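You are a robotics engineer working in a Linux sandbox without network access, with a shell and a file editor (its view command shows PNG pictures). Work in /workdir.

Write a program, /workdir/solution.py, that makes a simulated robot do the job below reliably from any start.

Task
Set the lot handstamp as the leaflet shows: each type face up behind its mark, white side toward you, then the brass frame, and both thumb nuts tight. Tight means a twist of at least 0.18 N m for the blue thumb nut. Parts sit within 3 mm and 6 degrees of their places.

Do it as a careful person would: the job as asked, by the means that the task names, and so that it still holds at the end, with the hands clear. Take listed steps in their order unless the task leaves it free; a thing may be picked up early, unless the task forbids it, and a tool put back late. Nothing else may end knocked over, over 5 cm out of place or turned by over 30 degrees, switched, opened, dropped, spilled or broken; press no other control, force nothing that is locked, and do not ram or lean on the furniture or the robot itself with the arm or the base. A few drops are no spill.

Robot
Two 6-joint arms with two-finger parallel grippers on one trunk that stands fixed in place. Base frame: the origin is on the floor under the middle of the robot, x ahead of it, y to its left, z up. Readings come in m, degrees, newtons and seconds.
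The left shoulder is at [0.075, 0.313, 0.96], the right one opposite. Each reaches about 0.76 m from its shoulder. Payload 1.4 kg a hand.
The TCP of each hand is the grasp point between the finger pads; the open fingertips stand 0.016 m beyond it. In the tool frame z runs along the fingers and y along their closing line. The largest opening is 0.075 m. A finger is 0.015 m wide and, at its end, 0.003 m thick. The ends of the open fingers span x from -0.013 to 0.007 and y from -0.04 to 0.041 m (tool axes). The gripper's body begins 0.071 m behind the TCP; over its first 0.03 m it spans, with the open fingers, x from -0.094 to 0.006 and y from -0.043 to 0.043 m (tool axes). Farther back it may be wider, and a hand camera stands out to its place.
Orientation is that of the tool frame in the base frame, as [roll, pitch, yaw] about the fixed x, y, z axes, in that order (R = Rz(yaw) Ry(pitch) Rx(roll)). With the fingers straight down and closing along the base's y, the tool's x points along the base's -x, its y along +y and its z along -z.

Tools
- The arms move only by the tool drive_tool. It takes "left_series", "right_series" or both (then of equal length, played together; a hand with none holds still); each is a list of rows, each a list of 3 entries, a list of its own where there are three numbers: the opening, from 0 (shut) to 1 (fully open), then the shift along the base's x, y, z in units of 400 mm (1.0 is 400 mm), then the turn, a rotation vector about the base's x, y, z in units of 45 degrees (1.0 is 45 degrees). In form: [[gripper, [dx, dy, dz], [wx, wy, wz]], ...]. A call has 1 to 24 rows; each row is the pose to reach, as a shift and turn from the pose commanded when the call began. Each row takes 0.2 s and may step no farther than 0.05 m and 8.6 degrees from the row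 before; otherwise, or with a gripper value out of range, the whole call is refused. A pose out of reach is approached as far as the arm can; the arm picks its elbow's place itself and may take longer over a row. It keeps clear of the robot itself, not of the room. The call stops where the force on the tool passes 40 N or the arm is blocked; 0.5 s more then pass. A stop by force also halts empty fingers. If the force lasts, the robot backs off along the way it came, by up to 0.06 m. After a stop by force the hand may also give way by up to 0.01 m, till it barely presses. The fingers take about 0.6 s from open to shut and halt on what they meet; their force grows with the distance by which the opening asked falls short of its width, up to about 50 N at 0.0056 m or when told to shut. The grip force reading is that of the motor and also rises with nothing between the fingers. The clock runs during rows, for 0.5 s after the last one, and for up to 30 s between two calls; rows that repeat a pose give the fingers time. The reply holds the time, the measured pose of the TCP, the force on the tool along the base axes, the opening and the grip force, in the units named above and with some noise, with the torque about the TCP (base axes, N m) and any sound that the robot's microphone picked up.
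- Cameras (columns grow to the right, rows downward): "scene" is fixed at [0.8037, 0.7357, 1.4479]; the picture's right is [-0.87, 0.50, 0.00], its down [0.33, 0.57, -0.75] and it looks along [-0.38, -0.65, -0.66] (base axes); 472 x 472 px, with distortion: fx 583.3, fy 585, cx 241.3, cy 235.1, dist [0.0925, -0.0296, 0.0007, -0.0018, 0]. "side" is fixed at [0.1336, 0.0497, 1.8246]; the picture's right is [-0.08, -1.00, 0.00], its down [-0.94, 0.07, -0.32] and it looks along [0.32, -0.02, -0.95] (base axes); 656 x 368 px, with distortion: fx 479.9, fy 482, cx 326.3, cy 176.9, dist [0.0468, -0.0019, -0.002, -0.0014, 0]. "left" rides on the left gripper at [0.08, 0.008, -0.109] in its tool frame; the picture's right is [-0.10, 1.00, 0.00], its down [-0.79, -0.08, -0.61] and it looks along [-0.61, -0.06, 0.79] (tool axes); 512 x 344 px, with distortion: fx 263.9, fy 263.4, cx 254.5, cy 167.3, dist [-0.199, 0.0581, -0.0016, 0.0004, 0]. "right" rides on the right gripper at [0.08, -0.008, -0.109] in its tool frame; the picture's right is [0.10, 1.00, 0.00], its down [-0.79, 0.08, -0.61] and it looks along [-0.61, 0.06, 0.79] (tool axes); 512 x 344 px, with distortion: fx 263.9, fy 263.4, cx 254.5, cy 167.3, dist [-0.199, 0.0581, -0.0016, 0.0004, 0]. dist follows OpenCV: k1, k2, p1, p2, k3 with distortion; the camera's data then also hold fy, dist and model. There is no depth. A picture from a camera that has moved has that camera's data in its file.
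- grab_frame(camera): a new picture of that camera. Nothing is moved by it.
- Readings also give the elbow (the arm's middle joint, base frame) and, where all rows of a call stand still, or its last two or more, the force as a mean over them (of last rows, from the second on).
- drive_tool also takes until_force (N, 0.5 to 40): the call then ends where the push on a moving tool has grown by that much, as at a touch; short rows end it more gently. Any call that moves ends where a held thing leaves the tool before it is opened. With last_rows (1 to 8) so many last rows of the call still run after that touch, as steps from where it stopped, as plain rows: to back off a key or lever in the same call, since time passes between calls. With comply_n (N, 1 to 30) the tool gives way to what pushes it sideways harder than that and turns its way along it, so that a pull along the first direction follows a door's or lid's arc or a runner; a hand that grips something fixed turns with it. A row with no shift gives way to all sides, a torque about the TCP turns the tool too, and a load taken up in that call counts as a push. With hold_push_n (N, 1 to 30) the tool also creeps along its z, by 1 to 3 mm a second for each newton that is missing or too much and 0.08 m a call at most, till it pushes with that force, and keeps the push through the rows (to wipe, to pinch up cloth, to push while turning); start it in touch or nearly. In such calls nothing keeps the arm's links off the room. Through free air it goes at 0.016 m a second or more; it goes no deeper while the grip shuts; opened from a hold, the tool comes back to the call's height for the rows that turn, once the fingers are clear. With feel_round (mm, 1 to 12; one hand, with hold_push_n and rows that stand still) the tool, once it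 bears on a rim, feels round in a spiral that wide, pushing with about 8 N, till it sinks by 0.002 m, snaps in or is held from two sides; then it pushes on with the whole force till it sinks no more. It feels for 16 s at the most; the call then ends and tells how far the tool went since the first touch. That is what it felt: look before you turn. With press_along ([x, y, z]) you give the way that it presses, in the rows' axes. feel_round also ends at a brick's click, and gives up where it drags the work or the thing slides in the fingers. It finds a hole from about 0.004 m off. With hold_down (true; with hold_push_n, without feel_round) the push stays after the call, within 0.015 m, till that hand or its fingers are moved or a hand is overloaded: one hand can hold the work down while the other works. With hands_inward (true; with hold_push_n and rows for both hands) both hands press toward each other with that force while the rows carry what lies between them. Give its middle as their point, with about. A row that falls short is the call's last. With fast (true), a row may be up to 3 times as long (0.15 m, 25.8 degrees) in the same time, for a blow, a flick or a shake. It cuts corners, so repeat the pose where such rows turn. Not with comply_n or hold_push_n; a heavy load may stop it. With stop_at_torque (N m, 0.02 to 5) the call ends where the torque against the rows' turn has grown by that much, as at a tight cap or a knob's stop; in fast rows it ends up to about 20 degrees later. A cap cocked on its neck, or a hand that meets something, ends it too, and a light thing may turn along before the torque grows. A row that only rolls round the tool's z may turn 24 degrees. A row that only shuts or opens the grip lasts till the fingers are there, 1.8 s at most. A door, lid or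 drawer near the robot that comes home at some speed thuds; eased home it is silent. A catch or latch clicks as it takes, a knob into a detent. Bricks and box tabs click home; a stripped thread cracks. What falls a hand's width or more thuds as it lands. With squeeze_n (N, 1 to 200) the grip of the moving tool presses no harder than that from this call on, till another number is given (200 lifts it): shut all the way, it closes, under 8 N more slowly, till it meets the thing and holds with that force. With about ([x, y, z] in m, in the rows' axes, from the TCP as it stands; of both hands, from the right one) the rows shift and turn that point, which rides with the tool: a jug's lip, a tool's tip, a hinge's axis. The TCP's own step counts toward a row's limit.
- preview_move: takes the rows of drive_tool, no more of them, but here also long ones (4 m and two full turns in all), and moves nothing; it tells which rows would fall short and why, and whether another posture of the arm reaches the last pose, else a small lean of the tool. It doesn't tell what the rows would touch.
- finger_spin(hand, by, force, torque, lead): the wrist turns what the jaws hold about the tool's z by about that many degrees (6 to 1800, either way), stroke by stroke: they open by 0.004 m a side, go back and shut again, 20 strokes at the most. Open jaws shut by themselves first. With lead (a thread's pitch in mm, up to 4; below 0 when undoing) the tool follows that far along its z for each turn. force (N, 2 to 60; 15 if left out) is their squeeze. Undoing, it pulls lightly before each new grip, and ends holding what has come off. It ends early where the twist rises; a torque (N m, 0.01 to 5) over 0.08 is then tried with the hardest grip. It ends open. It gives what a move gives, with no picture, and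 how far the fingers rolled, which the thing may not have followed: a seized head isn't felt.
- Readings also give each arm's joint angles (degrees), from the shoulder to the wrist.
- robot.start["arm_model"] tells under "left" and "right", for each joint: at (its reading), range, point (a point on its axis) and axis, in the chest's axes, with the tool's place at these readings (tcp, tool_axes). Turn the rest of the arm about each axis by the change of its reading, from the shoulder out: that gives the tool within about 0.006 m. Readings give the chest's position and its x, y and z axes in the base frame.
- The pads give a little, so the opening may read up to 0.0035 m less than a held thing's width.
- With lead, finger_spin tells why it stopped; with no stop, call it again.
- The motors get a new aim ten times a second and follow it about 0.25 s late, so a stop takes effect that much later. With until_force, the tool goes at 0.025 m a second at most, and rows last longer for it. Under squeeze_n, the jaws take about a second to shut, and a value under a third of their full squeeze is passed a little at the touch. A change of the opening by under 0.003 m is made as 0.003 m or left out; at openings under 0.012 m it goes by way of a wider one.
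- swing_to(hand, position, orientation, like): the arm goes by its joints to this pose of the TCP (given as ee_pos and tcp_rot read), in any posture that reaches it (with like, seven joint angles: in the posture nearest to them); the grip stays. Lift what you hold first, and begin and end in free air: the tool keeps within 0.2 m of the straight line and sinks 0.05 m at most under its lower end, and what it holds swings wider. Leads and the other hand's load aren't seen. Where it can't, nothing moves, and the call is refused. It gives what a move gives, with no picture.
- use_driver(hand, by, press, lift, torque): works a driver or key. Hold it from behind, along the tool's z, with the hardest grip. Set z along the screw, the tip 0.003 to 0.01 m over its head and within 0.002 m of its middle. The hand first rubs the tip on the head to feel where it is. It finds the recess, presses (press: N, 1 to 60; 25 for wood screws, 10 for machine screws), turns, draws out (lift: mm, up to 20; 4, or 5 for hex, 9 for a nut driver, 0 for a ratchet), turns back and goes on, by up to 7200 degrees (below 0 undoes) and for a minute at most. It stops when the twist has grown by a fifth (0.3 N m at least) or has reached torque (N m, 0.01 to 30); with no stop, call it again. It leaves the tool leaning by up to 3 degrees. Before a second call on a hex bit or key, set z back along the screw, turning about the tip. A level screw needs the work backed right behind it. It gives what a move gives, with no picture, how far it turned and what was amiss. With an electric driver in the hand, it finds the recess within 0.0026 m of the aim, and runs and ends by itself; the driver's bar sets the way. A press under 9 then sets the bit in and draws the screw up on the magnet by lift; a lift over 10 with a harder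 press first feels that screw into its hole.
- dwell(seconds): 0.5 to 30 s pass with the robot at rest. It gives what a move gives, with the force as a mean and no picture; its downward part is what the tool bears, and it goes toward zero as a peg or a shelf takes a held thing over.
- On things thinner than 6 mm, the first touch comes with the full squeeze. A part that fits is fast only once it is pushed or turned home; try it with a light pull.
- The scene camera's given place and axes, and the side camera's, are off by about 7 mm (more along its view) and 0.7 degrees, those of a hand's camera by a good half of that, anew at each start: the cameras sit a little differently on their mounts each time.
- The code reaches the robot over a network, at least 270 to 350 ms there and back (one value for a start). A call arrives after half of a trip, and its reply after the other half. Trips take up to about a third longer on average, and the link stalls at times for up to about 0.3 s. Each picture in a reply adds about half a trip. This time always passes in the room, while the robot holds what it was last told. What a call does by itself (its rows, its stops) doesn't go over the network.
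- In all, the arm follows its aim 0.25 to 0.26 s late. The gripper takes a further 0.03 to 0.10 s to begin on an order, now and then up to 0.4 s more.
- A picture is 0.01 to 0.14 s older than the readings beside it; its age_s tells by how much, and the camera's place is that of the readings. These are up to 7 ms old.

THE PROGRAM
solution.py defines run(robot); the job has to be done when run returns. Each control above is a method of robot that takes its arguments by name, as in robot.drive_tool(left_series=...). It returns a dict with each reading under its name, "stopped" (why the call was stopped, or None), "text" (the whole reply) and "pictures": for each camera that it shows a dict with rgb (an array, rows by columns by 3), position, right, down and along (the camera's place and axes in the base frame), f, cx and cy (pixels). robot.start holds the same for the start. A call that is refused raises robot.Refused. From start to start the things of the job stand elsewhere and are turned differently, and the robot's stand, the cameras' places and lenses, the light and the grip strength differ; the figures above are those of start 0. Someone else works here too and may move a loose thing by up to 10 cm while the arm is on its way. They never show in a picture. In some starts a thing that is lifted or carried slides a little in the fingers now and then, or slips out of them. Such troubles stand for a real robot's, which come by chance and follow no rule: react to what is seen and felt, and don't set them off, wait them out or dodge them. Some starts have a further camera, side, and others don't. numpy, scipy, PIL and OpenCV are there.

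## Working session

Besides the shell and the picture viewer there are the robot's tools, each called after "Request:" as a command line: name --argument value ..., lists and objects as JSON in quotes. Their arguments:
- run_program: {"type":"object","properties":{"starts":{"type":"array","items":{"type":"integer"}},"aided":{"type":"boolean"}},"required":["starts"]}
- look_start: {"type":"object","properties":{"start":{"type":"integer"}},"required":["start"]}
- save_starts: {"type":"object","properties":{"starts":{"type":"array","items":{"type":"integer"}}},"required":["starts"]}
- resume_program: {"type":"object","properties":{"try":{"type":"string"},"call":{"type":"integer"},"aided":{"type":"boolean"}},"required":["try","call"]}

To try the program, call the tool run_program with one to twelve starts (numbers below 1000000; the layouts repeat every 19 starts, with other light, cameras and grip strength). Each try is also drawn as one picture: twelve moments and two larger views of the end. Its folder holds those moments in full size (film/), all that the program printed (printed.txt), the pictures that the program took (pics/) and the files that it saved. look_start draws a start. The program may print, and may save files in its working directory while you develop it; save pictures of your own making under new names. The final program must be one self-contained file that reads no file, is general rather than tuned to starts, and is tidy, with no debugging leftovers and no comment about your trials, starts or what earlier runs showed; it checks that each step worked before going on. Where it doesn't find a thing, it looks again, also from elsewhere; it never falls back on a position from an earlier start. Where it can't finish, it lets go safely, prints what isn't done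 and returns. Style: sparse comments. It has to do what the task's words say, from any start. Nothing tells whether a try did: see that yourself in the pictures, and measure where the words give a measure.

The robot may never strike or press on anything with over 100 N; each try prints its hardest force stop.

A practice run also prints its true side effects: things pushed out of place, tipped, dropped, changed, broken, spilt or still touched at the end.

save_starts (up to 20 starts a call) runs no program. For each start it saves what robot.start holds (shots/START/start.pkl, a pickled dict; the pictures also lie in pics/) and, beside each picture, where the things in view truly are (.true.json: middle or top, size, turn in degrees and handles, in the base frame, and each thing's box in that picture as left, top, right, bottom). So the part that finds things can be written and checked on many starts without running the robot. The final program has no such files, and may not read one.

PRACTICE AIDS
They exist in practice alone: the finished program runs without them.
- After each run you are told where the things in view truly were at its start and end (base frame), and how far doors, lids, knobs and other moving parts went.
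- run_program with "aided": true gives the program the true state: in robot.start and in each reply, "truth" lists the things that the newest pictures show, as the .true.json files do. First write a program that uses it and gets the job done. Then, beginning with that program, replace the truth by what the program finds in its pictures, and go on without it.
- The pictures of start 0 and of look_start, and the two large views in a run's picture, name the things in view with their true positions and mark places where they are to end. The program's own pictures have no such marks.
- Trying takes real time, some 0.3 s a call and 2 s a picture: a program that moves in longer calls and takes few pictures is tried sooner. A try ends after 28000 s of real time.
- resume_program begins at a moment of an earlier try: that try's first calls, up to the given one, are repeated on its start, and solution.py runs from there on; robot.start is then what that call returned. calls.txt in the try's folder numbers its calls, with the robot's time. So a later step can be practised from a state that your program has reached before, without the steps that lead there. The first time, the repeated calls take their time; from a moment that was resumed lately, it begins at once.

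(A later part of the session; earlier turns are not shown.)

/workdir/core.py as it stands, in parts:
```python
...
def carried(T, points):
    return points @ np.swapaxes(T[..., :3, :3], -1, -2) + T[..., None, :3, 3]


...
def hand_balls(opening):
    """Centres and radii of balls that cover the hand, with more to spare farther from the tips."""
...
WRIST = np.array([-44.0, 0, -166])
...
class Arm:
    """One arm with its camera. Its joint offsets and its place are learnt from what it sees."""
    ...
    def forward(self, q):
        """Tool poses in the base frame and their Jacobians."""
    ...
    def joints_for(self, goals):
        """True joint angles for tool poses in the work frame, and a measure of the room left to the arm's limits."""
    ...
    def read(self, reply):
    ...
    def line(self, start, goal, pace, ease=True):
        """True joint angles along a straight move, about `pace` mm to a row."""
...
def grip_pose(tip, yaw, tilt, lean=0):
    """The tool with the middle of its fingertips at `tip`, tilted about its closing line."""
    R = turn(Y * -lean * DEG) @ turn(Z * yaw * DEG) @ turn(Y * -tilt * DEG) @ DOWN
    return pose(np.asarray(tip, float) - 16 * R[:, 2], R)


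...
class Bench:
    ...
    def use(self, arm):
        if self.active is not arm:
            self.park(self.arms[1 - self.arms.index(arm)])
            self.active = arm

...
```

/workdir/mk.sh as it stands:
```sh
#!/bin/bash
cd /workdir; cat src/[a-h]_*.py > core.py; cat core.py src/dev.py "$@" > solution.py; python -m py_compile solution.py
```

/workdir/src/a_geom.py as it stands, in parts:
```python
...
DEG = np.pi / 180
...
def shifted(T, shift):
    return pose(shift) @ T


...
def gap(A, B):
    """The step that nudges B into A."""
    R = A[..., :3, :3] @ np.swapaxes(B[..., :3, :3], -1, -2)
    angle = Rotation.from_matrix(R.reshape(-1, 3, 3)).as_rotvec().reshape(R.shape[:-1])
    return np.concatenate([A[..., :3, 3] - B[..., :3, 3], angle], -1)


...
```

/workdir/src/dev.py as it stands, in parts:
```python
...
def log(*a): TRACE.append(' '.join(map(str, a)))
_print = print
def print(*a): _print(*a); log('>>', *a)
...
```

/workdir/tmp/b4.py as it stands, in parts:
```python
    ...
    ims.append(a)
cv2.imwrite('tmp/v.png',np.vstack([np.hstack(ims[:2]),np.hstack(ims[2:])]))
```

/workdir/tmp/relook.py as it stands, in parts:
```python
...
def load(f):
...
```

```bash
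cd /workdir; cat tmp/lg.py; cat src/x15.py; sed -n 1,60p src/x14.py
```

```text
import pickle,sys,numpy as np
np.set_printoptions(precision=1,suppress=True,linewidth=200)
L=pickle.load(open(sys.argv[1]+'/log.pkl','rb')); t0,t1=float(sys.argv[2]),float(sys.argv[3]); s=sys.argv[4]
for i,(k,kw,o) in enumerate(L):
    if 'clock' in o and t0<=o['clock']<=t1:
        rows=kw.get(s+'_series')
        print(i+1,k,len(rows) if rows else '', (np.array(rows[-1][1])*400) if rows else '', 't%.1f'%o['clock'],np.array(o[s+'_ee_pos'])*1000,np.array(o[s+'_tcp_rot']),o[s+'_joint angles'],o[s+'_contact_force'],(o['stopped'] or '')[:60])
# ---- whole job with drops
_pick = Dev.pick; DRNG = np.random.default_rng(int(time.time())); DROPPED = collections.Counter()
def pick(self, arm, body, grip):
    if DROPPED[body.name] < 1 + (body.kind == 'nut') and body.name != UNREAD and DRNG.random() < CHANCE[body.kind]:
        COUNT['n'] = int(DRNG.integers(2, 17)); DROPPED[body.name] += 1
    _pick(self, arm, body, grip)
Dev.pick = pick
_release = Job.release
def release(arm, extra): COUNT['n'] = None; _release(arm, extra)
Dev.release = staticmethod(release)
_work = Dev.work
def work(self, *a): COUNT['n'] = None; _work(self, *a)
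Dev.work = work
def main(robot):
    job = Dev(robot); finish(job, job.do)

# ---- drop tests
_send2 = Arm.send
COUNT = {'n': None}
def send2(self, aims, openings, may_stop=False, **k):
    if self.held and COUNT['n'] is not None and not may_stop:
        n = COUNT['n']
        if n < len(aims):
            COUNT['n'] = None; aims = aims[:n + 2]; o = np.zeros(len(aims)); o[n:] = min(self.way.width + 25, 75)
            _send2(self, aims, o, True, **k); log('   DROP', self.held.name, sp(self.held.T)); self.read(self.robot.dwell(seconds=1))
            raise Trouble('dropped')
        COUNT['n'] -= len(aims)
    return _send2(self, aims, openings, may_stop, **k)
Arm.send = send2
def truth(job, word):
    things = job.robot.last.get('truth') or []
    things = things.get('things', []) if isinstance(things, dict) else things
    return ['%s y%.0f t%s' % (np.array(t['centre']) * 1000 - job.org, t['yaw'] + 90, t.get('tilt')) for t in things if word in t['name']]
_fallen = Job.spot_fallen
def fallen(self, paint, kind):
    _fallen(self, paint, kind); things = self.robot.last.get('truth') or []; things = things.get('things', []) if isinstance(things, dict) else things
    log('   spot', kind, '%.2f' % self.merit, *['%s mid%s t%.0f%s' % (b.name, carried(b.T, (b.outline.min(0) + b.outline.max(0))[None] / 2)[0], np.degrees(np.arccos(min(b.T[2, 2], 1))), '!' * int(b.sure)) for b in self.loose() if b.kind == kind and (not b.standing_type or b.name == UNREAD)],
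        'TRUE', *['%s%s y%.0f t%s' % (NAMES.get(t['name'][:-5], t['name'][-3:]), np.array(t['centre']) * 1000 - self.org, t['yaw'] + 90, t.get('tilt')) for t in things if (t.get('tilt', 0) > 8 or kind != 'type') and t['name'].split()[-1] == kind])
Dev.spot_fallen = fallen
def frame_drops(job, rounds, seed):
    rng = np.random.default_rng(seed); goal = job.block.T @ pose(Z * BLOCK_TOP)
    def take():
        job.clear_block(FRAME); return job.fetch(FRAME, goal)
    for i in range(rounds):
        t0 = max(a.reply['clock'] for a in job.arms); arm = job.persist(take); _print('round', i, 'took %.0f s' % (max(a.reply['clock'] for a in job.arms) - t0))
        starts = [pose((115, -213, 55)), pose((-125, rng.uniform(-120, 120), 33))]
        try:
            for T in starts[::1 if rng.random() < 0.7 else -1]:
                if arm.joints_for(T @ inv(arm.grip))[1] > 8: break
            job.travel(arm, T @ inv(arm.grip)); n0 = len(job.robot.log)
            COUNT['n'] = int(rng.integers(3, 18) if T[0, 3] > 0 else rng.integers(1, 9))
            job.travel(arm, shifted(goal, Z * 47) @ inv(arm.grip)); COUNT['n'] = 0
            arm.slide(shifted(goal, Z * 32 + np.r_[rng.normal(0, 3, 2), 0]) @ inv(arm.grip), 4)
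        except Trouble as t: log(t)
        COUNT['n'] = None; job.persist(job.clear_hand); job.look(job.view_from(job.last_seen[FRAME] * (1, 1, 0), 130)); _print('  lies', *truth(job, 'frame'))
def main(robot):
    job = resume(robot, CK); finish(job, lambda: frame_drops(job, ROUNDS, SEED))
def over_drops(job, rounds, seed):
    rng = np.random.default_rng(seed); goal = job.block.T @ pose(Z * BLOCK_TOP)
    def take():
        job.clear_block(FRAME); return job.fetch(FRAME, goal)
    for i in range(rounds):
        t0 = max(a.reply['clock'] for a in job.arms); arm = job.persist(take); _print('round', i, 'took %.0f s' % (max(a.reply['clock'] for a in job.arms) - t0))
        try:
            T = nudged(shifted(goal, Z * rng.uniform(31, 47)), np.r_[rng.normal(0, 3, 2), 0, 0, 0, rng.normal(0, 1.5) * DEG])
            job.travel(arm, shifted(T, 12 * Z) @ inv(arm.grip)); job.look(arm); arm.poise(T @ inv(arm.grip), tries=2); COUNT['n'] = 0
            arm.slide(shifted(T, 2 * Z) @ inv(arm.grip), 1)
        except Trouble as t: log(t)
        COUNT['n'] = None; job.persist(job.clear_hand); job.look(job.view_from(job.last_seen[FRAME] * (1, 1, 0), 130)); _print('  lies', *truth(job, 'frame'))
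    job.persist(job.set_frame); job.persist(job.spread_line); job.persist(job.inspect)
def main(robot):
    job = resume(robot, CK); finish(job, lambda: globals()[TEST](job, ROUNDS, SEED))
```

```bash
cd /workdir; python tmp/lg.py runs/057_start226 1735 1775 right | cut -c1-250; python - <<'E'
import pickle
L=pickle.load(open('/workdir/runs/057_start226/log.pkl','rb'))
for i in range(742,750):
    k,kw,o=L[i]; print(i+1,k,[l for l in o.get('text','').split('\n') if not l.startswith(('left_','right_','chest'))][:8])
E
```

```text
738 drive_tool   t1735.9 [ 236.1 -484.5  952.5] [-179.1    1.4  178.2] [-40.3, 2.3, 0.0, 108.3, 67.8, 89.8, -38.5] [-0.4, 0.5, -0.2] 
739 drive_tool   t1737.3 [ 236.1 -484.5  952.5] [-179.1    1.4  178.2] [-40.3, 2.3, 0.0, 108.3, 67.8, 89.8, -38.5] [-0.7, 1.1, 0.6] 
740 drive_tool   t1738.6 [ 236.1 -484.5  952.5] [-179.1    1.4  178.2] [-40.3, 2.3, 0.0, 108.3, 67.8, 89.8, -38.5] [0.4, 0.1, -0.5] 
741 drive_tool   t1741.1 [ 236.1 -484.5  952.5] [-179.1    1.4  178.2] [-40.3, 2.3, 0.0, 108.3, 67.8, 89.8, -38.5] [0.4, -0.7, 0.2] 
742 drive_tool   t1742.6 [ 236.1 -484.5  952.5] [-179.1    1.4  178.2] [-40.3, 2.3, 0.0, 108.3, 67.8, 89.8, -38.5] [0.5, 0.4, -0.8] 
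743 drive_tool   t1747.2 [ 236.1 -484.5  952.5] [-179.1    1.4  178.2] [-40.3, 2.3, 0.0, 108.3, 67.8, 89.8, -38.5] [-0.1, -0.8, -0.2] 
744 drive_tool 16 [ 275.3  275.3 -170.4] t1751.7 [ 512.3 -209.2  786.2] [177.9   0.3 129.2] [6.4, 55.3, 0.0, 67.8, 55.0, 89.1, 57.2] [0.8, -0.3, -0.2] 
746 drive_tool 3 [ -5.8  -3.8 -30.2] t1754.0 [ 508.9 -212.   759.4] [178.6   0.9 129.1] [6.4, 57.3, 0.0, 70.4, 50.6, 90.0, 57.4] [-1.9, 0.1, 0.7] 
747 drive_tool 7 [ 4.1 -0.2  8.4] t1756.5 [ 509.3 -211.8  759.2] [178.6   0.8 129.1] [6.4, 57.6, 0.0, 70.0, 50.8, 89.9, 57.3] [-0.5, 0.8, -0.3] 
748 drive_tool 7 [-0.  0.  0.] t1758.8 [ 508.4 -212.2  758.9] [178.8   0.7 129. ] [6.4, 57.5, 0.0, 70.1, 51.0, 90.0, 57.4] [-1.0, -0.1, 0.6] 
750 drive_tool 3 [ -4.9   0.3 -27.9] t1761.1 [ 507.6 -212.9  738.1] [179.1   1.1 129. ] [6.5, 59.7, 0.0, 71.0, 48.0, 90.4, 57.5] [-0.7, -0.7, 2.1] 
751 drive_tool 7 [ 4.6 -0.5  7.5] t1763.6 [ 508.5 -213.7  738.3] [178.9   1.  128.9] [6.3, 59.6, 0.0, 71.1, 47.8, 90.2, 57.4] [-0.5, 0.5, 0.3] 
752 drive_tool 7 [-0.   0.1  0. ] t1765.9 [ 509.7 -214.7  739.3] [178.8   0.9 129. ] [6.2, 59.7, 0.0, 70.5, 48.2, 90.1, 57.1] [0.0, 0.4, -0.3] 
753 swing_to   t1766.9 [ 509.7 -214.9  739.4] [178.8   0.9 129. ] [6.1, 59.7, 0.0, 70.5, 48.2, 90.1, 57.1] [-0.1, -0.6, -0.4] 
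754 drive_tool 3 [ 4.3 -0.2 48.3] t1768.5 [ 509.  -214.7  777.4] [179.1   0.7 129. ] [6.1, 55.9, 0.0, 68.6, 54.2, 90.1, 57.1] [1.1, -0.4, 0.1] 
755 drive_tool 4 [-13.8   5.5  -0.3] t1770.5 [ 500.4 -212.1  780.8] [179.7   0.2 129.3] [6.6, 54.5, 0.0, 70.6, 54.5, 90.0, 57.3] [1.9, -0.5, -1.2] 
757 drive_tool 3 [ -2.2   0.4 -35. ] t1772.8 [ 502.  -210.5  759.6] [179.7   0.2 129.4] [6.7, 57.0, 0.0, 71.1, 51.5, 90.0, 57.3] [0.9, -0.3, 0.3] 
743 drive_tool ['clock: 1747.2', "left joints allow a turn about the tool's z of: [70.0, -170.0]"]
744 drive_tool ['clock: 1751.7', "right joints allow a turn about the tool's z of: [60.0, -180.0]"]
745 grab_frame ['taken']
746 drive_tool ['clock: 1754.0', "right joints allow a turn about the tool's z of: [60.0, -180.0]"]
747 drive_tool ['clock: 1756.5', "right joints allow a turn about the tool's z of: [60.0, -180.0]"]
748 drive_tool ['clock: 1758.8', "right joints allow a turn about the tool's z of: [60.0, -180.0]"]
749 grab_frame ['taken']
750 drive_tool ['clock: 1761.1', "right joints allow a turn about the tool's z of: [60.0, -180.0]"]
```

```bash
cd /workdir; grep -n ">>\|STOP\|DROP" runs/057_start213/trace.txt | cut -c1-260 | head -50; python - <<'E'
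import pickle
L=pickle.load(open('/workdir/runs/057_start213/log.pkl','rb'))
n=0
for i,(k,kw,o) in enumerate(L):
    t=o.get('text','')
    if 'body' in t:
        n+=1
        if n<4: print(i+1,k,o.get('stopped'),[l for l in t.split('\n') if not l.startswith(('left_','right_','chest'))][:8])
print(n)
E
```

```text
40:   DROP type 3 [-2.3 46.4 33.5 | 0.0 3.8 0.1]
41:>> Trouble: dropped
138:   DROP type 7 [-23.5 212.5 48.2 | -0.2 -0.1 0.1]
139:>> Trouble: dropped
168:>> Trouble: a pose was out of reach
222:   DROP type 4 [-136.1 118.0 46.3 | 4.8 3.3 72.8]
223:>> Trouble: dropped
250:>> Trouble: a pose was out of reach
261:>> Trouble: a pose was out of reach
272:>> Trouble: a pose was out of reach
283:>> Trouble: a pose was out of reach
294:>> Trouble: a pose was out of reach
305:>> Trouble: a pose was out of reach
316:>> Trouble: a pose was out of reach
318:>> Stopped: a pose was out of reach
325:>> Not done: type 4, type T, type O, type L, the brass frame, a tight thumb nut, a tight thumb nut
216 drive_tool None ['clock: 499.1', "left hand out of reach, approached as far as the arm can: row 8 (row 8: the arm would meet the robot's body; short by 0.018 m and 0.0 degrees)", "left joints allow a turn about the tool's z of: [160.0, -90.0]"]
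301 drive_tool None ['clock: 688.9', "left hand out of reach, approached as far as the arm can: row 7 (row 7: the arm would meet the robot's body; short by 0.005 m and 8.0 degrees)", "left joints allow a turn about the tool's z of: [0.0, -160.0]"]
303 drive_tool None ['clock: 691.3', "left hand out of reach, approached as far as the arm can: row 2 (row 2: the arm would meet the robot's body; short by 0.003 m and 8.0 degrees)", "left joints allow a turn about the tool's z of: [0.0, -160.0]"]
11
```

```bash
cd /workdir; sed -n 215,325p runs/057_start213/trace.txt | cut -c1-230; python tmp/lg.py runs/057_start213 680 720 left | cut -c1-220
```

```text
  pick left type 4[23.1 152.9 -0.0 | -0.4 0.0 95.3] y-90 t25 c3.2
    k096 l t639 0.85 [-1.0 -1.9 0.8 | -0.2 -0.1 -0.3] block:85/219 4:81/93  
    k097 l t641 0.90 [-0.1 0.7 -0.5 | 0.1 0.1 0.1] block:90/187 L:83/38 4:94/107  
     send 2 [26.7 153.3 36.6 | 0.5 -25.5 5.0] F[-0.6, -0.1, 0.1] M[-0.02, -0.02, 0.02] o15.5 f16
    k098 l t648 0.93 [-0.7 -0.3 -0.8 | 0.1 0.1 0.0] block:95/186 L:84/143 4:100/67  
    k099 l t650 0.88 [0.2 -0.2 0.7 | -0.1 -0.1 -0.0] block:90/203 4:100/68 held [23.1 152.0 44.8 | -0.5 0.7 95.1]  TRUE[-0.1 -0.3  0.5] y1 t1/1
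     send 12 [-130.6 116.3 82.1 | -2.7 -20.1 -17.1] F[-0.7, 1.7, -0.4] M[-0.01, -0.05, 0.02] o41.5 f0
   DROP type 4 [-136.1 118.0 46.3 | 4.8 3.3 72.8]
>> Trouble: dropped
  clear_hand
     send 3 [-130.2 116.5 82.1 | -2.7 -20.2 -17.1] F[-0.8, 0.3, -1.3] M[0.02, 0.01, 0.01] o0.0 f0
     send 5 [-130.6 117.0 121.3 | -2.7 -20.1 -17.1] F[0.7, 0.6, -0.8] M[-0.01, 0.0, 0.01] o12.1 f0
  check_line
  view_from [-0.2 29.  46.7] 50
    k100 l t667 0.86 [1.0 0.7 0.1 | -0.1 -0.2 0.2] block:85/352  
  offset type 3[-0.0 49.5 15.9 | -0.0 0.1 0.0] -> -0.1
  offset type 9[-0.0 35.7 15.9 | -0.0 0.1 0.0] -> 0.3
  offset type 2[-0.0 21.8 15.9 | -0.0 0.1 0.0] -> 0.6
  offset type 7[-0.0 8.1 15.9 | -0.0 0.1 0.0] -> 1.1
  view_from [-134.   117.6   15. ] 90
    k101 l t671 0.80 [-0.9 0.2 -0.5 | 0.2 0.0 -0.3] block:81/235  
   spot type 1.39 type ? mid[-188.9  111.8    7.8] t157 TRUE 4[-185.  110.   -5.] y49 t90
   stock +type ?[-188.2 104.9 24.1 | -55.2 -158.1 -31.1]
  view_from [-188.9  112.2    6.9] 55 None 233.9 0
    k102 l t680 0.79 [0.7 1.0 -0.2 | 0.0 -0.0 0.2] block:79/106 ?:15/15  
   spot type 1.35 type ? mid[-185.5  110.8   -4.2] t89 TRUE 4[-185.  110.   -5.] y49 t90
   stock -type ?[-188.2 104.9 24.1 | -55.2 -158.1 -31.1] +type ?[-172.2 99.1 -4.6 | -81.9 -38.9 36.4]
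  view_from [-186.3  111.5   -4.2] 55 None 228.5 4
  view_from [-186.3  111.5   -4.2] 55 None 318.5 8
  view_from [-186.3  111.5   -4.2] 55 None 408.5 12
  view_from [-120  145   15] 90
    k103 l t698 0.80 [-1.2 -1.3 0.9 | 0.0 0.1 -0.1] block:76/173  
   spot type 1.37 type ? mid[-185.4  110.8   -4.3] t88! TRUE 4[-185.  110.   -5.] y49 t90
   stock -type ?[-172.4 99.0 -4.9 | -83.3 -37.7 37.7] +type ?[-172.1 99.0 -4.8 | -81.9 -38.5 37.1]!
  pick right type ?[-172.1 99.0 -4.8 | -81.9 -38.5 37.1] y90 t45 c6.1
>> Trouble: a pose was out of reach
  clear_hand
     send 3 [-152.3 91.8 110.0 | -46.4 19.6 121.9] F[-0.2, -1.6, -0.4] M[0.03, -0.01, 0.0] o30.1 f0
  check_line
  view_from [ 0.  28.8 46.6] 50
    k104 r t725 0.85 [-0.9 -1.5 0.7 | -0.1 -0.1 0.1] block:85/475  
  offset type 3[-0.0 49.5 15.9 | -0.0 0.1 0.0] -> -0.1
  offset type 9[-0.0 35.8 15.9 | -0.0 0.1 0.0] -> 0.4
  offset type 2[-0.0 21.8 15.9 | -0.0 0.1 0.0] -> 0.6
  offset type 7[-0.0 8.1 15.9 | -0.0 0.1 0.0] -> 1.1
  pick right type ?[-172.1 99.0 -4.8 | -81.9 -38.5 37.1] y90 t45 c6.1
>> Trouble: a pose was out of reach
  clear_hand
     send 3 [-163.2 98.1 96.1 | -41.2 9.4 107.7] F[0.1, 1.7, 0.2] M[0.01, -0.02, 0.05] o29.9 f0
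  check_line
  view_from [ 0.  28.8 46.7] 50
    k105 r t741 0.84 [0.1 0.9 0.1 | 0.1 -0.2 0.1] block:78/363  
  offset type 3[-0.0 49.5 15.9 | -0.0 0.1 0.0] -> -0.1
  offset type 9[-0.0 35.8 15.9 | -0.0 0.1 0.0] -> 0.4
  offset type 2[-0.0 21.9 15.9 | -0.0 0.1 0.0] -> 0.7
  offset type 7[-0.0 8.1 15.9 | -0.0 0.1 0.0] -> 1.1
  pick left type ?[-172.1 99.0 -4.8 | -81.9 -38.5 37.1] y-90 t40 c4.3
>> Trouble: a pose was out of reach
  clear_hand
     send 6 [-129.9 179.6 90.0 | -3.8 -40.1 -33.8] F[0.3, -1.0, -1.0] M[0.0, 0.01, 0.0] o30.3 f0
  check_line
  view_from [ 0.  28.8 46.6] 50
    k106 l t763 0.85 [2.0 0.9 -0.2 | -0.2 -0.0 0.1] block:87/339  
  offset type 3[-0.0 49.5 15.9 | -0.0 0.1 0.0] -> -0.1
  offset type 9[-0.0 35.8 15.9 | -0.0 0.1 0.0] -> 0.4
  offset type 2[-0.0 21.9 15.9 | -0.0 0.1 0.0] -> 0.7
  offset type 7[-0.0 8.1 15.9 | -0.0 0.1 0.0] -> 1.1
  pick right type ?[-172.1 99.0 -4.8 | -81.9 -38.5 37.1] y90 t45 c6.1
>> Trouble: a pose was out of reach
  clear_hand
     send 3 [-151.6 95.1 111.0 | -46.2 19.4 121.7] F[-0.2, -0.5, 0.2] M[0.02, 0.05, 0.0] o29.9 f0
  check_line
  view_from [ 0.  28.8 46.6] 50
    k107 r t789 0.86 [0.1 -1.0 -0.2 | -0.1 0.1 -0.1] block:84/478  
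  offset type 3[-0.0 49.5 15.9 | -0.0 0.1 0.0] -> -0.0
  offset type 9[-0.0 35.8 15.9 | -0.0 0.1 0.0] -> 0.4
  offset type 2[-0.0 21.9 15.9 | -0.0 0.1 0.0] -> 0.8
  offset type 7[-0.0 8.1 15.9 | -0.0 0.1 0.0] -> 1.1
  pick left type ?[-172.1 99.0 -4.8 | -81.9 -38.5 37.1] y-90 t40 c5.2
>> Trouble: a pose was out of reach
  clear_hand
     send 6 [-128.9 181.1 93.2 | -3.3 -39.9 -33.5] F[-0.5, -0.1, -1.1] M[-0.03, -0.04, 0.01] o30.4 f0
  check_line
  view_from [ 0.  28.9 46.6] 50
    k108 l t811 0.86 [-0.1 0.2 0.1 | -0.0 -0.0 0.1] block:84/340  
  offset type 3[-0.0 49.6 15.9 | -0.0 0.1 0.0] -> -0.0
  offset type 9[-0.0 35.8 15.9 | -0.0 0.1 0.0] -> 0.5
  offset type 2[-0.0 21.9 15.9 | -0.0 0.1 0.0] -> 0.8
  offset type 7[-0.0 8.1 15.9 | -0.0 0.1 0.0] -> 1.1
  pick left type ?[-172.1 99.0 -4.8 | -81.9 -38.5 37.1] y-90 t45 c5.2
>> Trouble: a pose was out of reach
  clear_hand
     send 5 [-128.6 63.8 97.3 | -9.2 -34.2 -24.7] F[-0.9, -0.4, -0.7] M[-0.03, -0.01, 0.0] o29.9 f0
  check_line
  view_from [ 0.  28.9 46.6] 50
    k109 l t825 0.84 [-1.3 -1.8 -0.0 | -0.0 -0.0 -0.3] block:83/333  
  offset type 3[-0.0 49.6 15.9 | -0.0 0.1 0.0] -> -0.0
  offset type 9[-0.0 35.4 15.9 | -0.0 0.1 0.0] -> 0.1
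  offset type 2[-0.0 21.9 15.9 | -0.0 0.1 0.0] -> 0.8
  offset type 7[-0.0 8.1 15.9 | -0.0 0.1 0.0] -> 1.1
  pick left type ?[-172.1 99.0 -4.8 | -81.9 -38.5 37.1] y-90 t45 c6.1
>> Trouble: a pose was out of reach
done add_type clock 832 cpu 35
>> Stopped: a pose was out of reach
checkpoint c353 call 353
  clear_hand
     send 5 [-129.3 64.1 98.7 | -9.1 -34.3 -25.0] F[-0.2, -0.4, -0.3] M[-0.03, -0.02, -0.02] o29.8 f0
done clear_hand clock 835 cpu 0
checkpoint c355 call 355
done park clock 840 cpu 0
>> Not done: type 4, type T, type O, type L, the brass frame, a tight thumb nut, a tight thumb nut
299 drive_tool 22 [-30.1   8.1 -43.1] t680.5 [248.3  75.2 801.5] [-178.8   10.1   60.8] [52.3, 18.9, 0.0, 125.1, 33.1, 80.2, -66.7] [0.6, -1.1, 0.4] 
301 drive_tool 24 [-26.2 -29.7 -19. ] t688.9 [225.4  91.4 800.2] [-177.8    1.6   96.1] [54.5, 20.6, 0.0, 124.3, 34.8, 87.3, -29.3] [-0.1, -0.1, -1.1] 
302 swing_to   t690.0 [225.5  91.4 800.2] [-177.7    1.7   96.2] [54.5, 20.6, 0.0, 124.3, 34.8, 87.2, -29.4] [0.2, 0.1, 1.2] 
303 drive_tool 10 [ -4.6  -9.9 -16.3] t691.3 [225.9  91.  799.7] [-177.8    1.9   96.5] [54.4, 20.6, 0.0, 124.4, 34.5, 87.2, -29.2] [1.3, -0.8, -0.4] 
304 swing_to   t692.3 [225.9  91.2 799.7] [-177.8    1.9   96.4] [54.4, 20.6, 0.0, 124.4, 34.5, 87.2, -29.2] [0.0, -1.0, 0.3] 
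305 drive_tool 19 [  9.6 -33.8 -13.4] t693.6 [225.3  91.2 799.8] [-178.     1.7   97.4] [54.5, 20.6, 0.0, 124.4, 34.5, 87.4, -28.1] [0.3, -0.5, -0.6] 
306 swing_to   t694.7 [225.3  91.2 799.7] [-177.9    1.8   97.4] [54.4, 20.6, 0.0, 124.4, 34.5, 87.3, -28.2] [0.6, -0.5, 0.3] 
307 drive_tool 14 [70.1  4.6 48.2] t698.4 [290.6  96.5 842.7] [ 179.7    8.5 -179.9] [39.3, 16.6, 0.0, 117.0, 40.0, 95.7, 39.1] [-0.7, -0.4, 0.4] 
309 drive_tool 19 [-69.8 383.7 110.2] t709.0 [224.9 479.5 954. ] [ 179.7   -0.6 -179.3] [-40.4, 1.5, 0.0, 109.1, 69.7, 90.6, -39.7] [0.7, 0.5, -0.1] 
310 drive_tool   t714.6 [225.1 479.8 954.3] [ 179.7   -0.6 -179.2] [-40.4, 1.5, 0.0, 109.1, 69.7, 90.6, -39.7] [0.6, -0.8, -1.0] 
311 drive_tool   t715.9 [225.1 479.9 954.4] [ 179.7   -0.5 -179.2] [-40.4, 1.4, 0.0, 109.0, 69.7, 90.6, -39.7] [0.5, 0.2, -1.1] 
312 swing_to   t716.9 [225.1 479.9 954.4] [ 179.7   -0.5 -179.2] [-40.4, 1.4, 0.0, 109.0, 69.7, 90.6, -39.7] [-0.5, -0.1, -0.4] 
313 swing_to   t718.0 [225.2 479.9 954.5] [ 179.7   -0.5 -179.2] [-40.4, 1.4, 0.0, 109.0, 69.7, 90.6, -39.7] [0.2, 0.7, -0.6] 
314 drive_tool   t719.4 [225.3 480.1 954.6] [ 179.7   -0.5 -179.2] [-40.4, 1.4, 0.0, 109.0, 69.7, 90.6, -39.7] [0.0, 0.0, -0.8] 
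```

```bash
cd /workdir; cat > src/x16.py <<'E'

def main(robot):
    arm = Arm(robot, 'left'); rng = np.random.default_rng(int(time.time())); out = []
    T0 = arm.forward(arm.aim)[0]
    while len(out) < 700:
        T = grip_pose((rng.uniform(190, 370), rng.uniform(-200, 330), rng.uniform(715, 880)), rng.uniform(-180, 180), rng.uniform(-50, 50))
        q, room = arm.joints_for(T)
        if room < 8: continue
        via = shifted(T, (90, 0, 40))
        qv, rv = arm.joints_for(via)
        if rv < 3: continue
        path = np.vstack([np.linspace(arm.aim, qv, 7)[1:], np.linspace(qv, q, 3)[1:]])
        steps = gap(arm.forward(path)[0], T0)
        rows = [[1.0, (s[:3] / 400).tolist(), (s[3:] / DEG / 45).tolist()] for s in steps]
        try: r = robot.preview_move(left_series=rows)
        except robot.Refused as e: _print('refused', e); continue
        out.append((T, q, r['text']))
        if len(out) < 6: _print(r['text'])
    pickle.dump(out, open('probe.pkl', 'wb'))
E
./mk.sh src/x16.py; cat src/a_geom.py | sed -n 1,88p; grep -n "def hand_balls" -A22 src/b_model.py
```

```text
"""Sets the lot handstamp: eight types, the brass frame and two thumb nuts.

Lengths are in mm. The work frame lies on the stamp board under the middle of
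the block, with x away from the robot, y to its left and z up.
"""
import collections
import contextlib
import dataclasses
import functools
import itertools
import operator

import cv2
import numpy as np
from numpy.linalg import inv, norm, solve
from scipy.optimize import linear_sum_assignment
from scipy.spatial.transform import Rotation

DEG = np.pi / 180
X, Y, Z = np.eye(3)
by_first = operator.itemgetter(0)


class Trouble(Exception):
    """A step did not work and has to be begun anew."""


class Unseen(Trouble):
    """A picture could not be made out."""


# ---------------------------------------------------------------- geometry

def turn(vector):
    return Rotation.from_rotvec(vector).as_matrix()


def pose(place=(0, 0, 0), axes=np.eye(3)):
    T = np.eye(4)
    T[:3, :3], T[:3, 3] = axes, place
    return T


def yawed(place, degrees):
    return pose(place, turn(Z * degrees * DEG))


def yaw_of(T):
    return np.arctan2(T[..., 1, 0], T[..., 0, 0]) / DEG


def shifted(T, shift):
    return pose(shift) @ T


def nudged(T, step):
    """T after a shift and a turn about its own origin, both in outer axes."""
    return pose(T[:3, 3] + step[:3], turn(step[3:]) @ T[:3, :3])


def gap(A, B):
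    """The step that nudges B into A."""
    R = A[..., :3, :3] @ np.swapaxes(B[..., :3, :3], -1, -2)
    angle = Rotation.from_matrix(R.reshape(-1, 3, 3)).as_rotvec().reshape(R.shape[:-1])
    return np.concatenate([A[..., :3, 3] - B[..., :3, 3], angle], -1)


def carried(T, points):
    return points @ np.swapaxes(T[..., :3, :3], -1, -2) + T[..., None, :3, 3]


def skew(v):
    return np.cross(np.eye(3), v)


def lever(arm):
    """Maps a step of one point to the step of a point rigidly `arm` away."""
    return np.block([[np.eye(3), -skew(arm)], [np.zeros((3, 3)), np.eye(3)]])


def spread(mm, degrees):
    return np.diag(np.r_[np.broadcast_to(mm, 3), np.broadcast_to(degrees, 3) * DEG] ** 2)


def unit(v):
    return v / (norm(v, axis=-1, keepdims=True) + 1e-12)


261:def hand_balls(opening):
262-    """Centres and radii of balls that cover the hand, with more to spare farther from the tips."""
263-    tips = finger_points(opening, (16, 12, 8, 4, 0, -5, -10), 5)
264-    roots = finger_points(opening, (-18, -29, -42, -56), 14)
265-    palm = np.array(list(itertools.product(np.linspace(-84, -2, 5), np.linspace(-36, 36, 4), (-81, -95))))
266-    stalk = np.linspace((0, 0, -125), (80, 0, -112), 5)
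267-    wrist = np.linspace((-44, 0, -125), (-44, 0, -240), 5)
268-    parts = (tips, 0), (roots, 3), (palm, 14), (stalk, 24), (wrist, 44)
269-    return np.vstack([p for p, _ in parts]), np.concatenate([np.full(len(p), r) for p, r in parts])
270-
271-
```

Request:
run_program --starts '[213]' --aided true

```text
start 213: the program ran to its end; ended at 240 s after 700 calls; force stops 0; side effects: none; picture: runs/058_start213/film.png
truly, at the start (base frame, m): figure nine type middle [0.383, 0.255, 0.74], turned -90.0 degrees; figure two type middle [0.383, 0.167, 0.74], turned -90.0 degrees; letter l type middle [0.383, 0.123, 0.74], turned -90.0 degrees; figure three type middle [0.445, 0.211, 0.74], turned -90.0 degrees; figure seven type middle [0.445, 0.167, 0.74], turned -90.0 degrees; figure four type middle [0.451, 0.103, 0.74], turned 6.0 degrees; letter t type middle [0.383, -0.311, 0.74], turned -90.0 degrees; letter o type middle [0.383, -0.355, 0.74], turned -90.0 degrees; brass clamp frame middle [0.543, -0.263, 0.738], turned -90.0 degrees; blue thumb nut middle [0.453, -0.245, 0.728], turned -90.0 degrees; blue thumb nut middle [0.472, -0.317, 0.728], turned 123.0 degrees; letter e type middle [0.383, 0.211, 0.74], turned -90.0 degrees; stamp leaflet middle [0.56, 0.068, 0.867], turned -90.0 degrees; figure five type middle [0.445, 0.255, 0.74], turned -90.0 degrees; handstamp block middle [0.428, -0.05, 0.744], turned -90.0 degrees; packing carton right flap middle [0.53, 0.33, 0.866], turned to 5.0 degrees (shut -90.0, open 60.0)
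truly, at the end (base frame, m): figure nine type middle [0.383, 0.255, 0.74], turned -90.0 degrees; figure two type middle [0.383, 0.167, 0.74], turned -90.0 degrees; letter l type middle [0.383, 0.123, 0.74], turned -90.0 degrees; figure three type middle [0.445, 0.211, 0.74], turned -90.0 degrees; figure seven type middle [0.445, 0.167, 0.74], turned -90.0 degrees; figure four type middle [0.451, 0.103, 0.74], turned 6.0 degrees; letter t type middle [0.383, -0.311, 0.74], turned -90.0 degrees; letter o type middle [0.383, -0.355, 0.74], turned -90.0 degrees; brass clamp frame middle [0.543, -0.263, 0.738], turned -90.0 degrees; blue thumb nut middle [0.453, -0.245, 0.728], turned -90.0 degrees; blue thumb nut middle [0.472, -0.317, 0.728], turned 123.0 degrees; letter e type middle [0.383, 0.211, 0.74], turned -90.0 degrees; stamp leaflet middle [0.56, 0.068, 0.867], turned -90.0 degrees; figure five type middle [0.445, 0.255, 0.74], turned -90.0 degrees; handstamp block middle [0.428, -0.05, 0.744], turned -90.0 degrees; packing carton right flap middle [0.53, 0.33, 0.866], turned to 5.0 degrees (shut -90.0, open 60.0)
truly, parts that move: packing carton right flap turns from -90 (shut) to 60 (open) degrees: 5 at the start, 5 to 5 on the way, 5 at the end
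left hand would fall short: row 8 (row 8: the arm would meet the robot's body; short by 0.048 m and 0.0 degrees; no clear posture reaches the last pose from here; it does with the tool turned by [6.0, 13.0, 3.0] degrees about the base axes)
every row is in reach
every row is in reach
every row is in reach
every row is in reach
```

```bash
cd /workdir; cat > tmp/t1.py <<'E'
exec(open('core.py').read())
import pickle,re
np.set_printoptions(precision=1,suppress=True,linewidth=200)
P=pickle.load(open('runs/058_start213/probe.pkl','rb'))
print(collections.Counter(re.sub(r'[-\d.]+','#',t)[:120] for _,_,t in P).most_common(8))
bad=np.array(["robot's body" in t and 'row 8' in t for _,_,t in P]); good=np.array(['every row' in t for _,_,t in P]); print(bad.sum(),good.sum())
Ts=np.array([p[0] for p in P])
c,r=hand_balls(75)
pts=carried(Ts,c)
from scipy.optimize import differential_evolution
def dist(p):
    fx,hy,rad,zlo,k=p
    d=np.stack([pts[...,0]-(fx-rad),np.abs(pts[...,1])-(hy-rad),zlo+rad-pts[...,2]],-1)
    return (norm(np.maximum(d,0),axis=-1)+np.minimum(d.max(-1),0)-rad-k*r).min(1)
def loss(p):
    d=dist(p); return np.maximum(d[bad],0).sum()+np.maximum(-d[good],0).sum()
res=differential_evolution(loss,[(50,300),(50,400),(0,200),(400,950),(0,2)],seed=0,maxiter=60)
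print(res.x,res.fun); d=dist(res.x); print(np.sort(d[bad])[-15:],np.sort(d[good])[:15])
E
python tmp/t1.py
```

```text
[('every row is in reach', 529), ("left hand would fall short: row # (row #: the arm would meet the robot's body; short by # m and # degrees; no clear post", 122), ("left hand would fall short: row #, # (row #: the arm would meet the robot's body; short by # m and # degrees; no clear p", 35), ("left hand would fall short: row #, #, # (row #: the arm would meet the robot's body; short by # m and # degrees; no clea", 9), ("left hand would fall short: row #, #, #, # (row #: the arm would meet the robot's body; short by # m and # degrees; no c", 2), ('left hand would fall short: row #, #, # (row #: joint # at its end (# is at the shoulder); short by # m and # degrees; n', 1), ('left hand would fall short: row # (row #: the arm would meet the other arm; short by # m and # degrees; no clear posture', 1), ("left hand would fall short: row # (row #: the arm would meet the robot's body; short by # m and # degrees; another postu", 1)]
123 529
[144.1 395.7  12.4 465.7   0. ] 1737.5275601549056
[18.  18.7 19.3 20.1 20.4 23.5 24.6 31.7 33.5 33.7 34.6 35.  35.2 36.4 36.8] [-58.2 -53.4 -53.1 -50.4 -50.  -48.9 -46.1 -43.8 -38.3 -37.8 -34.7 -32.8 -29.6 -28.7 -25.2]
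```

```bash
cd /workdir; cat > tmp/t1.py <<'E'
exec(open('core.py').read())
import pickle,re
np.set_printoptions(precision=1,suppress=True,linewidth=200)
P=pickle.load(open('runs/058_start213/probe.pkl','rb'))
bad=np.array(["robot's body" in t for _,_,t in P]); good=np.array(['every row' in t for _,_,t in P]); print(bad.sum(),good.sum())
Ts=np.array([p[0] for p in P]); q=np.array([p[1] for p in P])
import matplotlib; matplotlib.use('Agg'); import matplotlib.pyplot as plt
f,ax=plt.subplots(2,3,figsize=(15,10))
for a,(n,p) in zip(ax[0],[('wrist',WRIST),('cam',np.array([80,0,-112.])),('tcp',np.zeros(3))]):
    w=carried(Ts,p[None])[:,0]; a.scatter(w[good,1],w[good,0],c='g',s=8); a.scatter(w[bad,1],w[bad,0],c='r',s=8); a.set_title(n)
for a,(n,p) in zip(ax[1],[('wrist',WRIST),('cam',np.array([80,0,-112.])),('tcp',np.zeros(3))]):
    w=carried(Ts,p[None])[:,0]; a.scatter(w[good,0],w[good,2],c='g',s=8); a.scatter(w[bad,0],w[bad,2],c='r',s=8); a.set_title(n)
plt.tight_layout(); plt.savefig('tmp/v.png',dpi=75)
E
python tmp/t1.py
```

```text
169 529Traceback (most recent call last):
  File "/workdir/tmp/t1.py", line 7, in <module>
    import matplotlib; matplotlib.use('Agg'); import matplotlib.pyplot as plt
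    ^^^^^^^^^^^^^^^^^
ModuleNotFoundError: No module named 'matplotlib'
```

```bash
cd /workdir; cat > tmp/t1.py <<'E'
exec(open('core.py').read())
import pickle,re
np.set_printoptions(precision=1,suppress=True,linewidth=200)
P=pickle.load(open('runs/058_start213/probe.pkl','rb'))
bad=np.array(["robot's body" in t for _,_,t in P]); good=np.array(['every row' in t for _,_,t in P]); print(bad.sum(),good.sum())
Ts=np.array([p[0] for p in P]); q=np.array([p[1] for p in P])
ims=[]
for n,p in [('wrist',WRIST),('cam',np.array([80,0,-112.])),('tcp',np.zeros(3))]:
    w=carried(Ts,p[None])[:,0]; a=np.full((450,500,3),255,np.uint8); b=a.copy()
    for g in range(0,600,100):
        cv2.line(a,(0,450-int(g*.8)),(500,450-int(g*.8)),(220,220,220)); cv2.line(b,(int(g*.8),0),(int(g*.8),450),(220,220,220))
    cv2.line(a,(220,0),(220,450),(220,220,220))
    for (x,y,z),bd,gd in zip(w,bad,good):
        if bd or gd:
            col=(0,0,255) if bd else (0,160,0)
            cv2.circle(a,(int(220+y*.6),int(450-x*.8)),2,col,-1); cv2.circle(b,(int(x*.8),int(450-(z-680))),2,col,-1)
    cv2.putText(a,n,(5,15),0,.5,0); ims.append(np.vstack([a,b]))
cv2.imwrite('tmp/v.png',np.hstack(ims))
E
python tmp/t1.py
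```

```text
169 529
```

View /workdir/tmp/v.png

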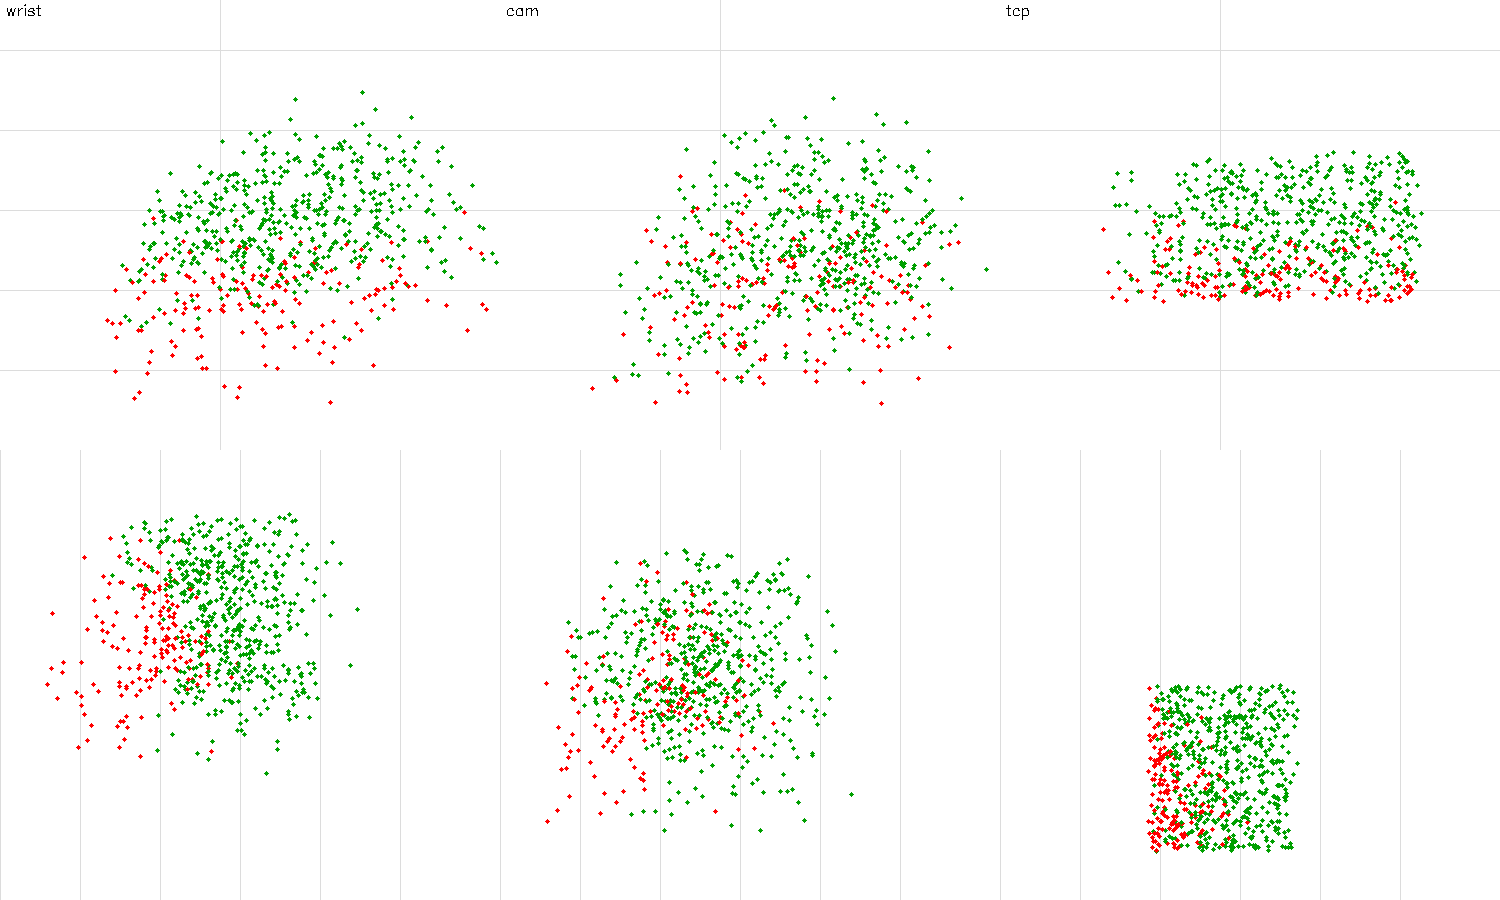

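```bash
cd /workdir; cat > tmp/t1.py <<'E'
exec(open('core.py').read())
import pickle,re
np.set_printoptions(precision=1,suppress=True,linewidth=200)
P=pickle.load(open('runs/058_start213/probe.pkl','rb'))
bad=np.array(["robot's body" in t for _,_,t in P]); good=np.array(['every row' in t for _,_,t in P]); print(bad.sum(),good.sum())
Ts=np.array([p[0] for p in P]); q=np.array([p[1] for p in P])
from scipy.optimize import differential_evolution
def dist(p):
    pts=carried(Ts,np.array([[p[0],0,p[1]],[p[2],0,p[3]],[p[4],0,p[5]]]))
    return (pts[...,0]-p[6:9]+p[9]*np.maximum(pts[...,2]-p[10],0)).min(1)
def loss(p):
    d=dist(p); return 2*np.maximum(d[bad]+1,0).sum()+np.maximum(1-d[good],0).sum()
res=differential_evolution(loss,[(-100,100),(-200,20)]*3+[(100,300)]*3+[(0,3),(700,1100)],seed=0,maxiter=300)
print(res.x,res.fun); d=dist(res.x); print(np.sort(d[bad])[-15:],np.sort(d[good])[:15])
def dist(p):
    return carried(Ts,np.array([[p[0],0,p[1]]]))[:,0,0]-p[2]
res=differential_evolution(loss,[(-100,100),(-200,20),(100,300)],seed=0,maxiter=300)
print(res.x,res.fun); d=dist(res.x); print(np.sort(d[bad])[-15:],np.sort(d[good])[:15])
E
python tmp/t1.py
```

```text
169 529
[ -33.9  -62.9   -6.2    0.8   51.7 -137.9  234.3  203.4  191.3    3.   890.6] 326.25214903761224
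[-1.3 -1.  -1.  -1.  -1.  -1.  -0.1  0.   0.4  1.6  5.8  6.3  8.3 12.4 12.8] [-40.8 -37.7 -22.3 -21.6 -10.6  -9.1  -8.9  -7.7  -6.8  -4.4  -4.   -4.   -3.8  -3.   -2.8]
[-21.5 -78.7 231.3] 2280.6547405126075
[12.5 13.3 14.3 14.9 15.7 19.3 21.  24.1 32.5 33.9 35.7 38.1 42.8 44.1 52.7] [-50.6 -47.  -46.  -41.5 -40.7 -39.2 -38.8 -38.4 -37.4 -36.  -34.7 -33.1 -32.5 -31.9 -31. ]
```

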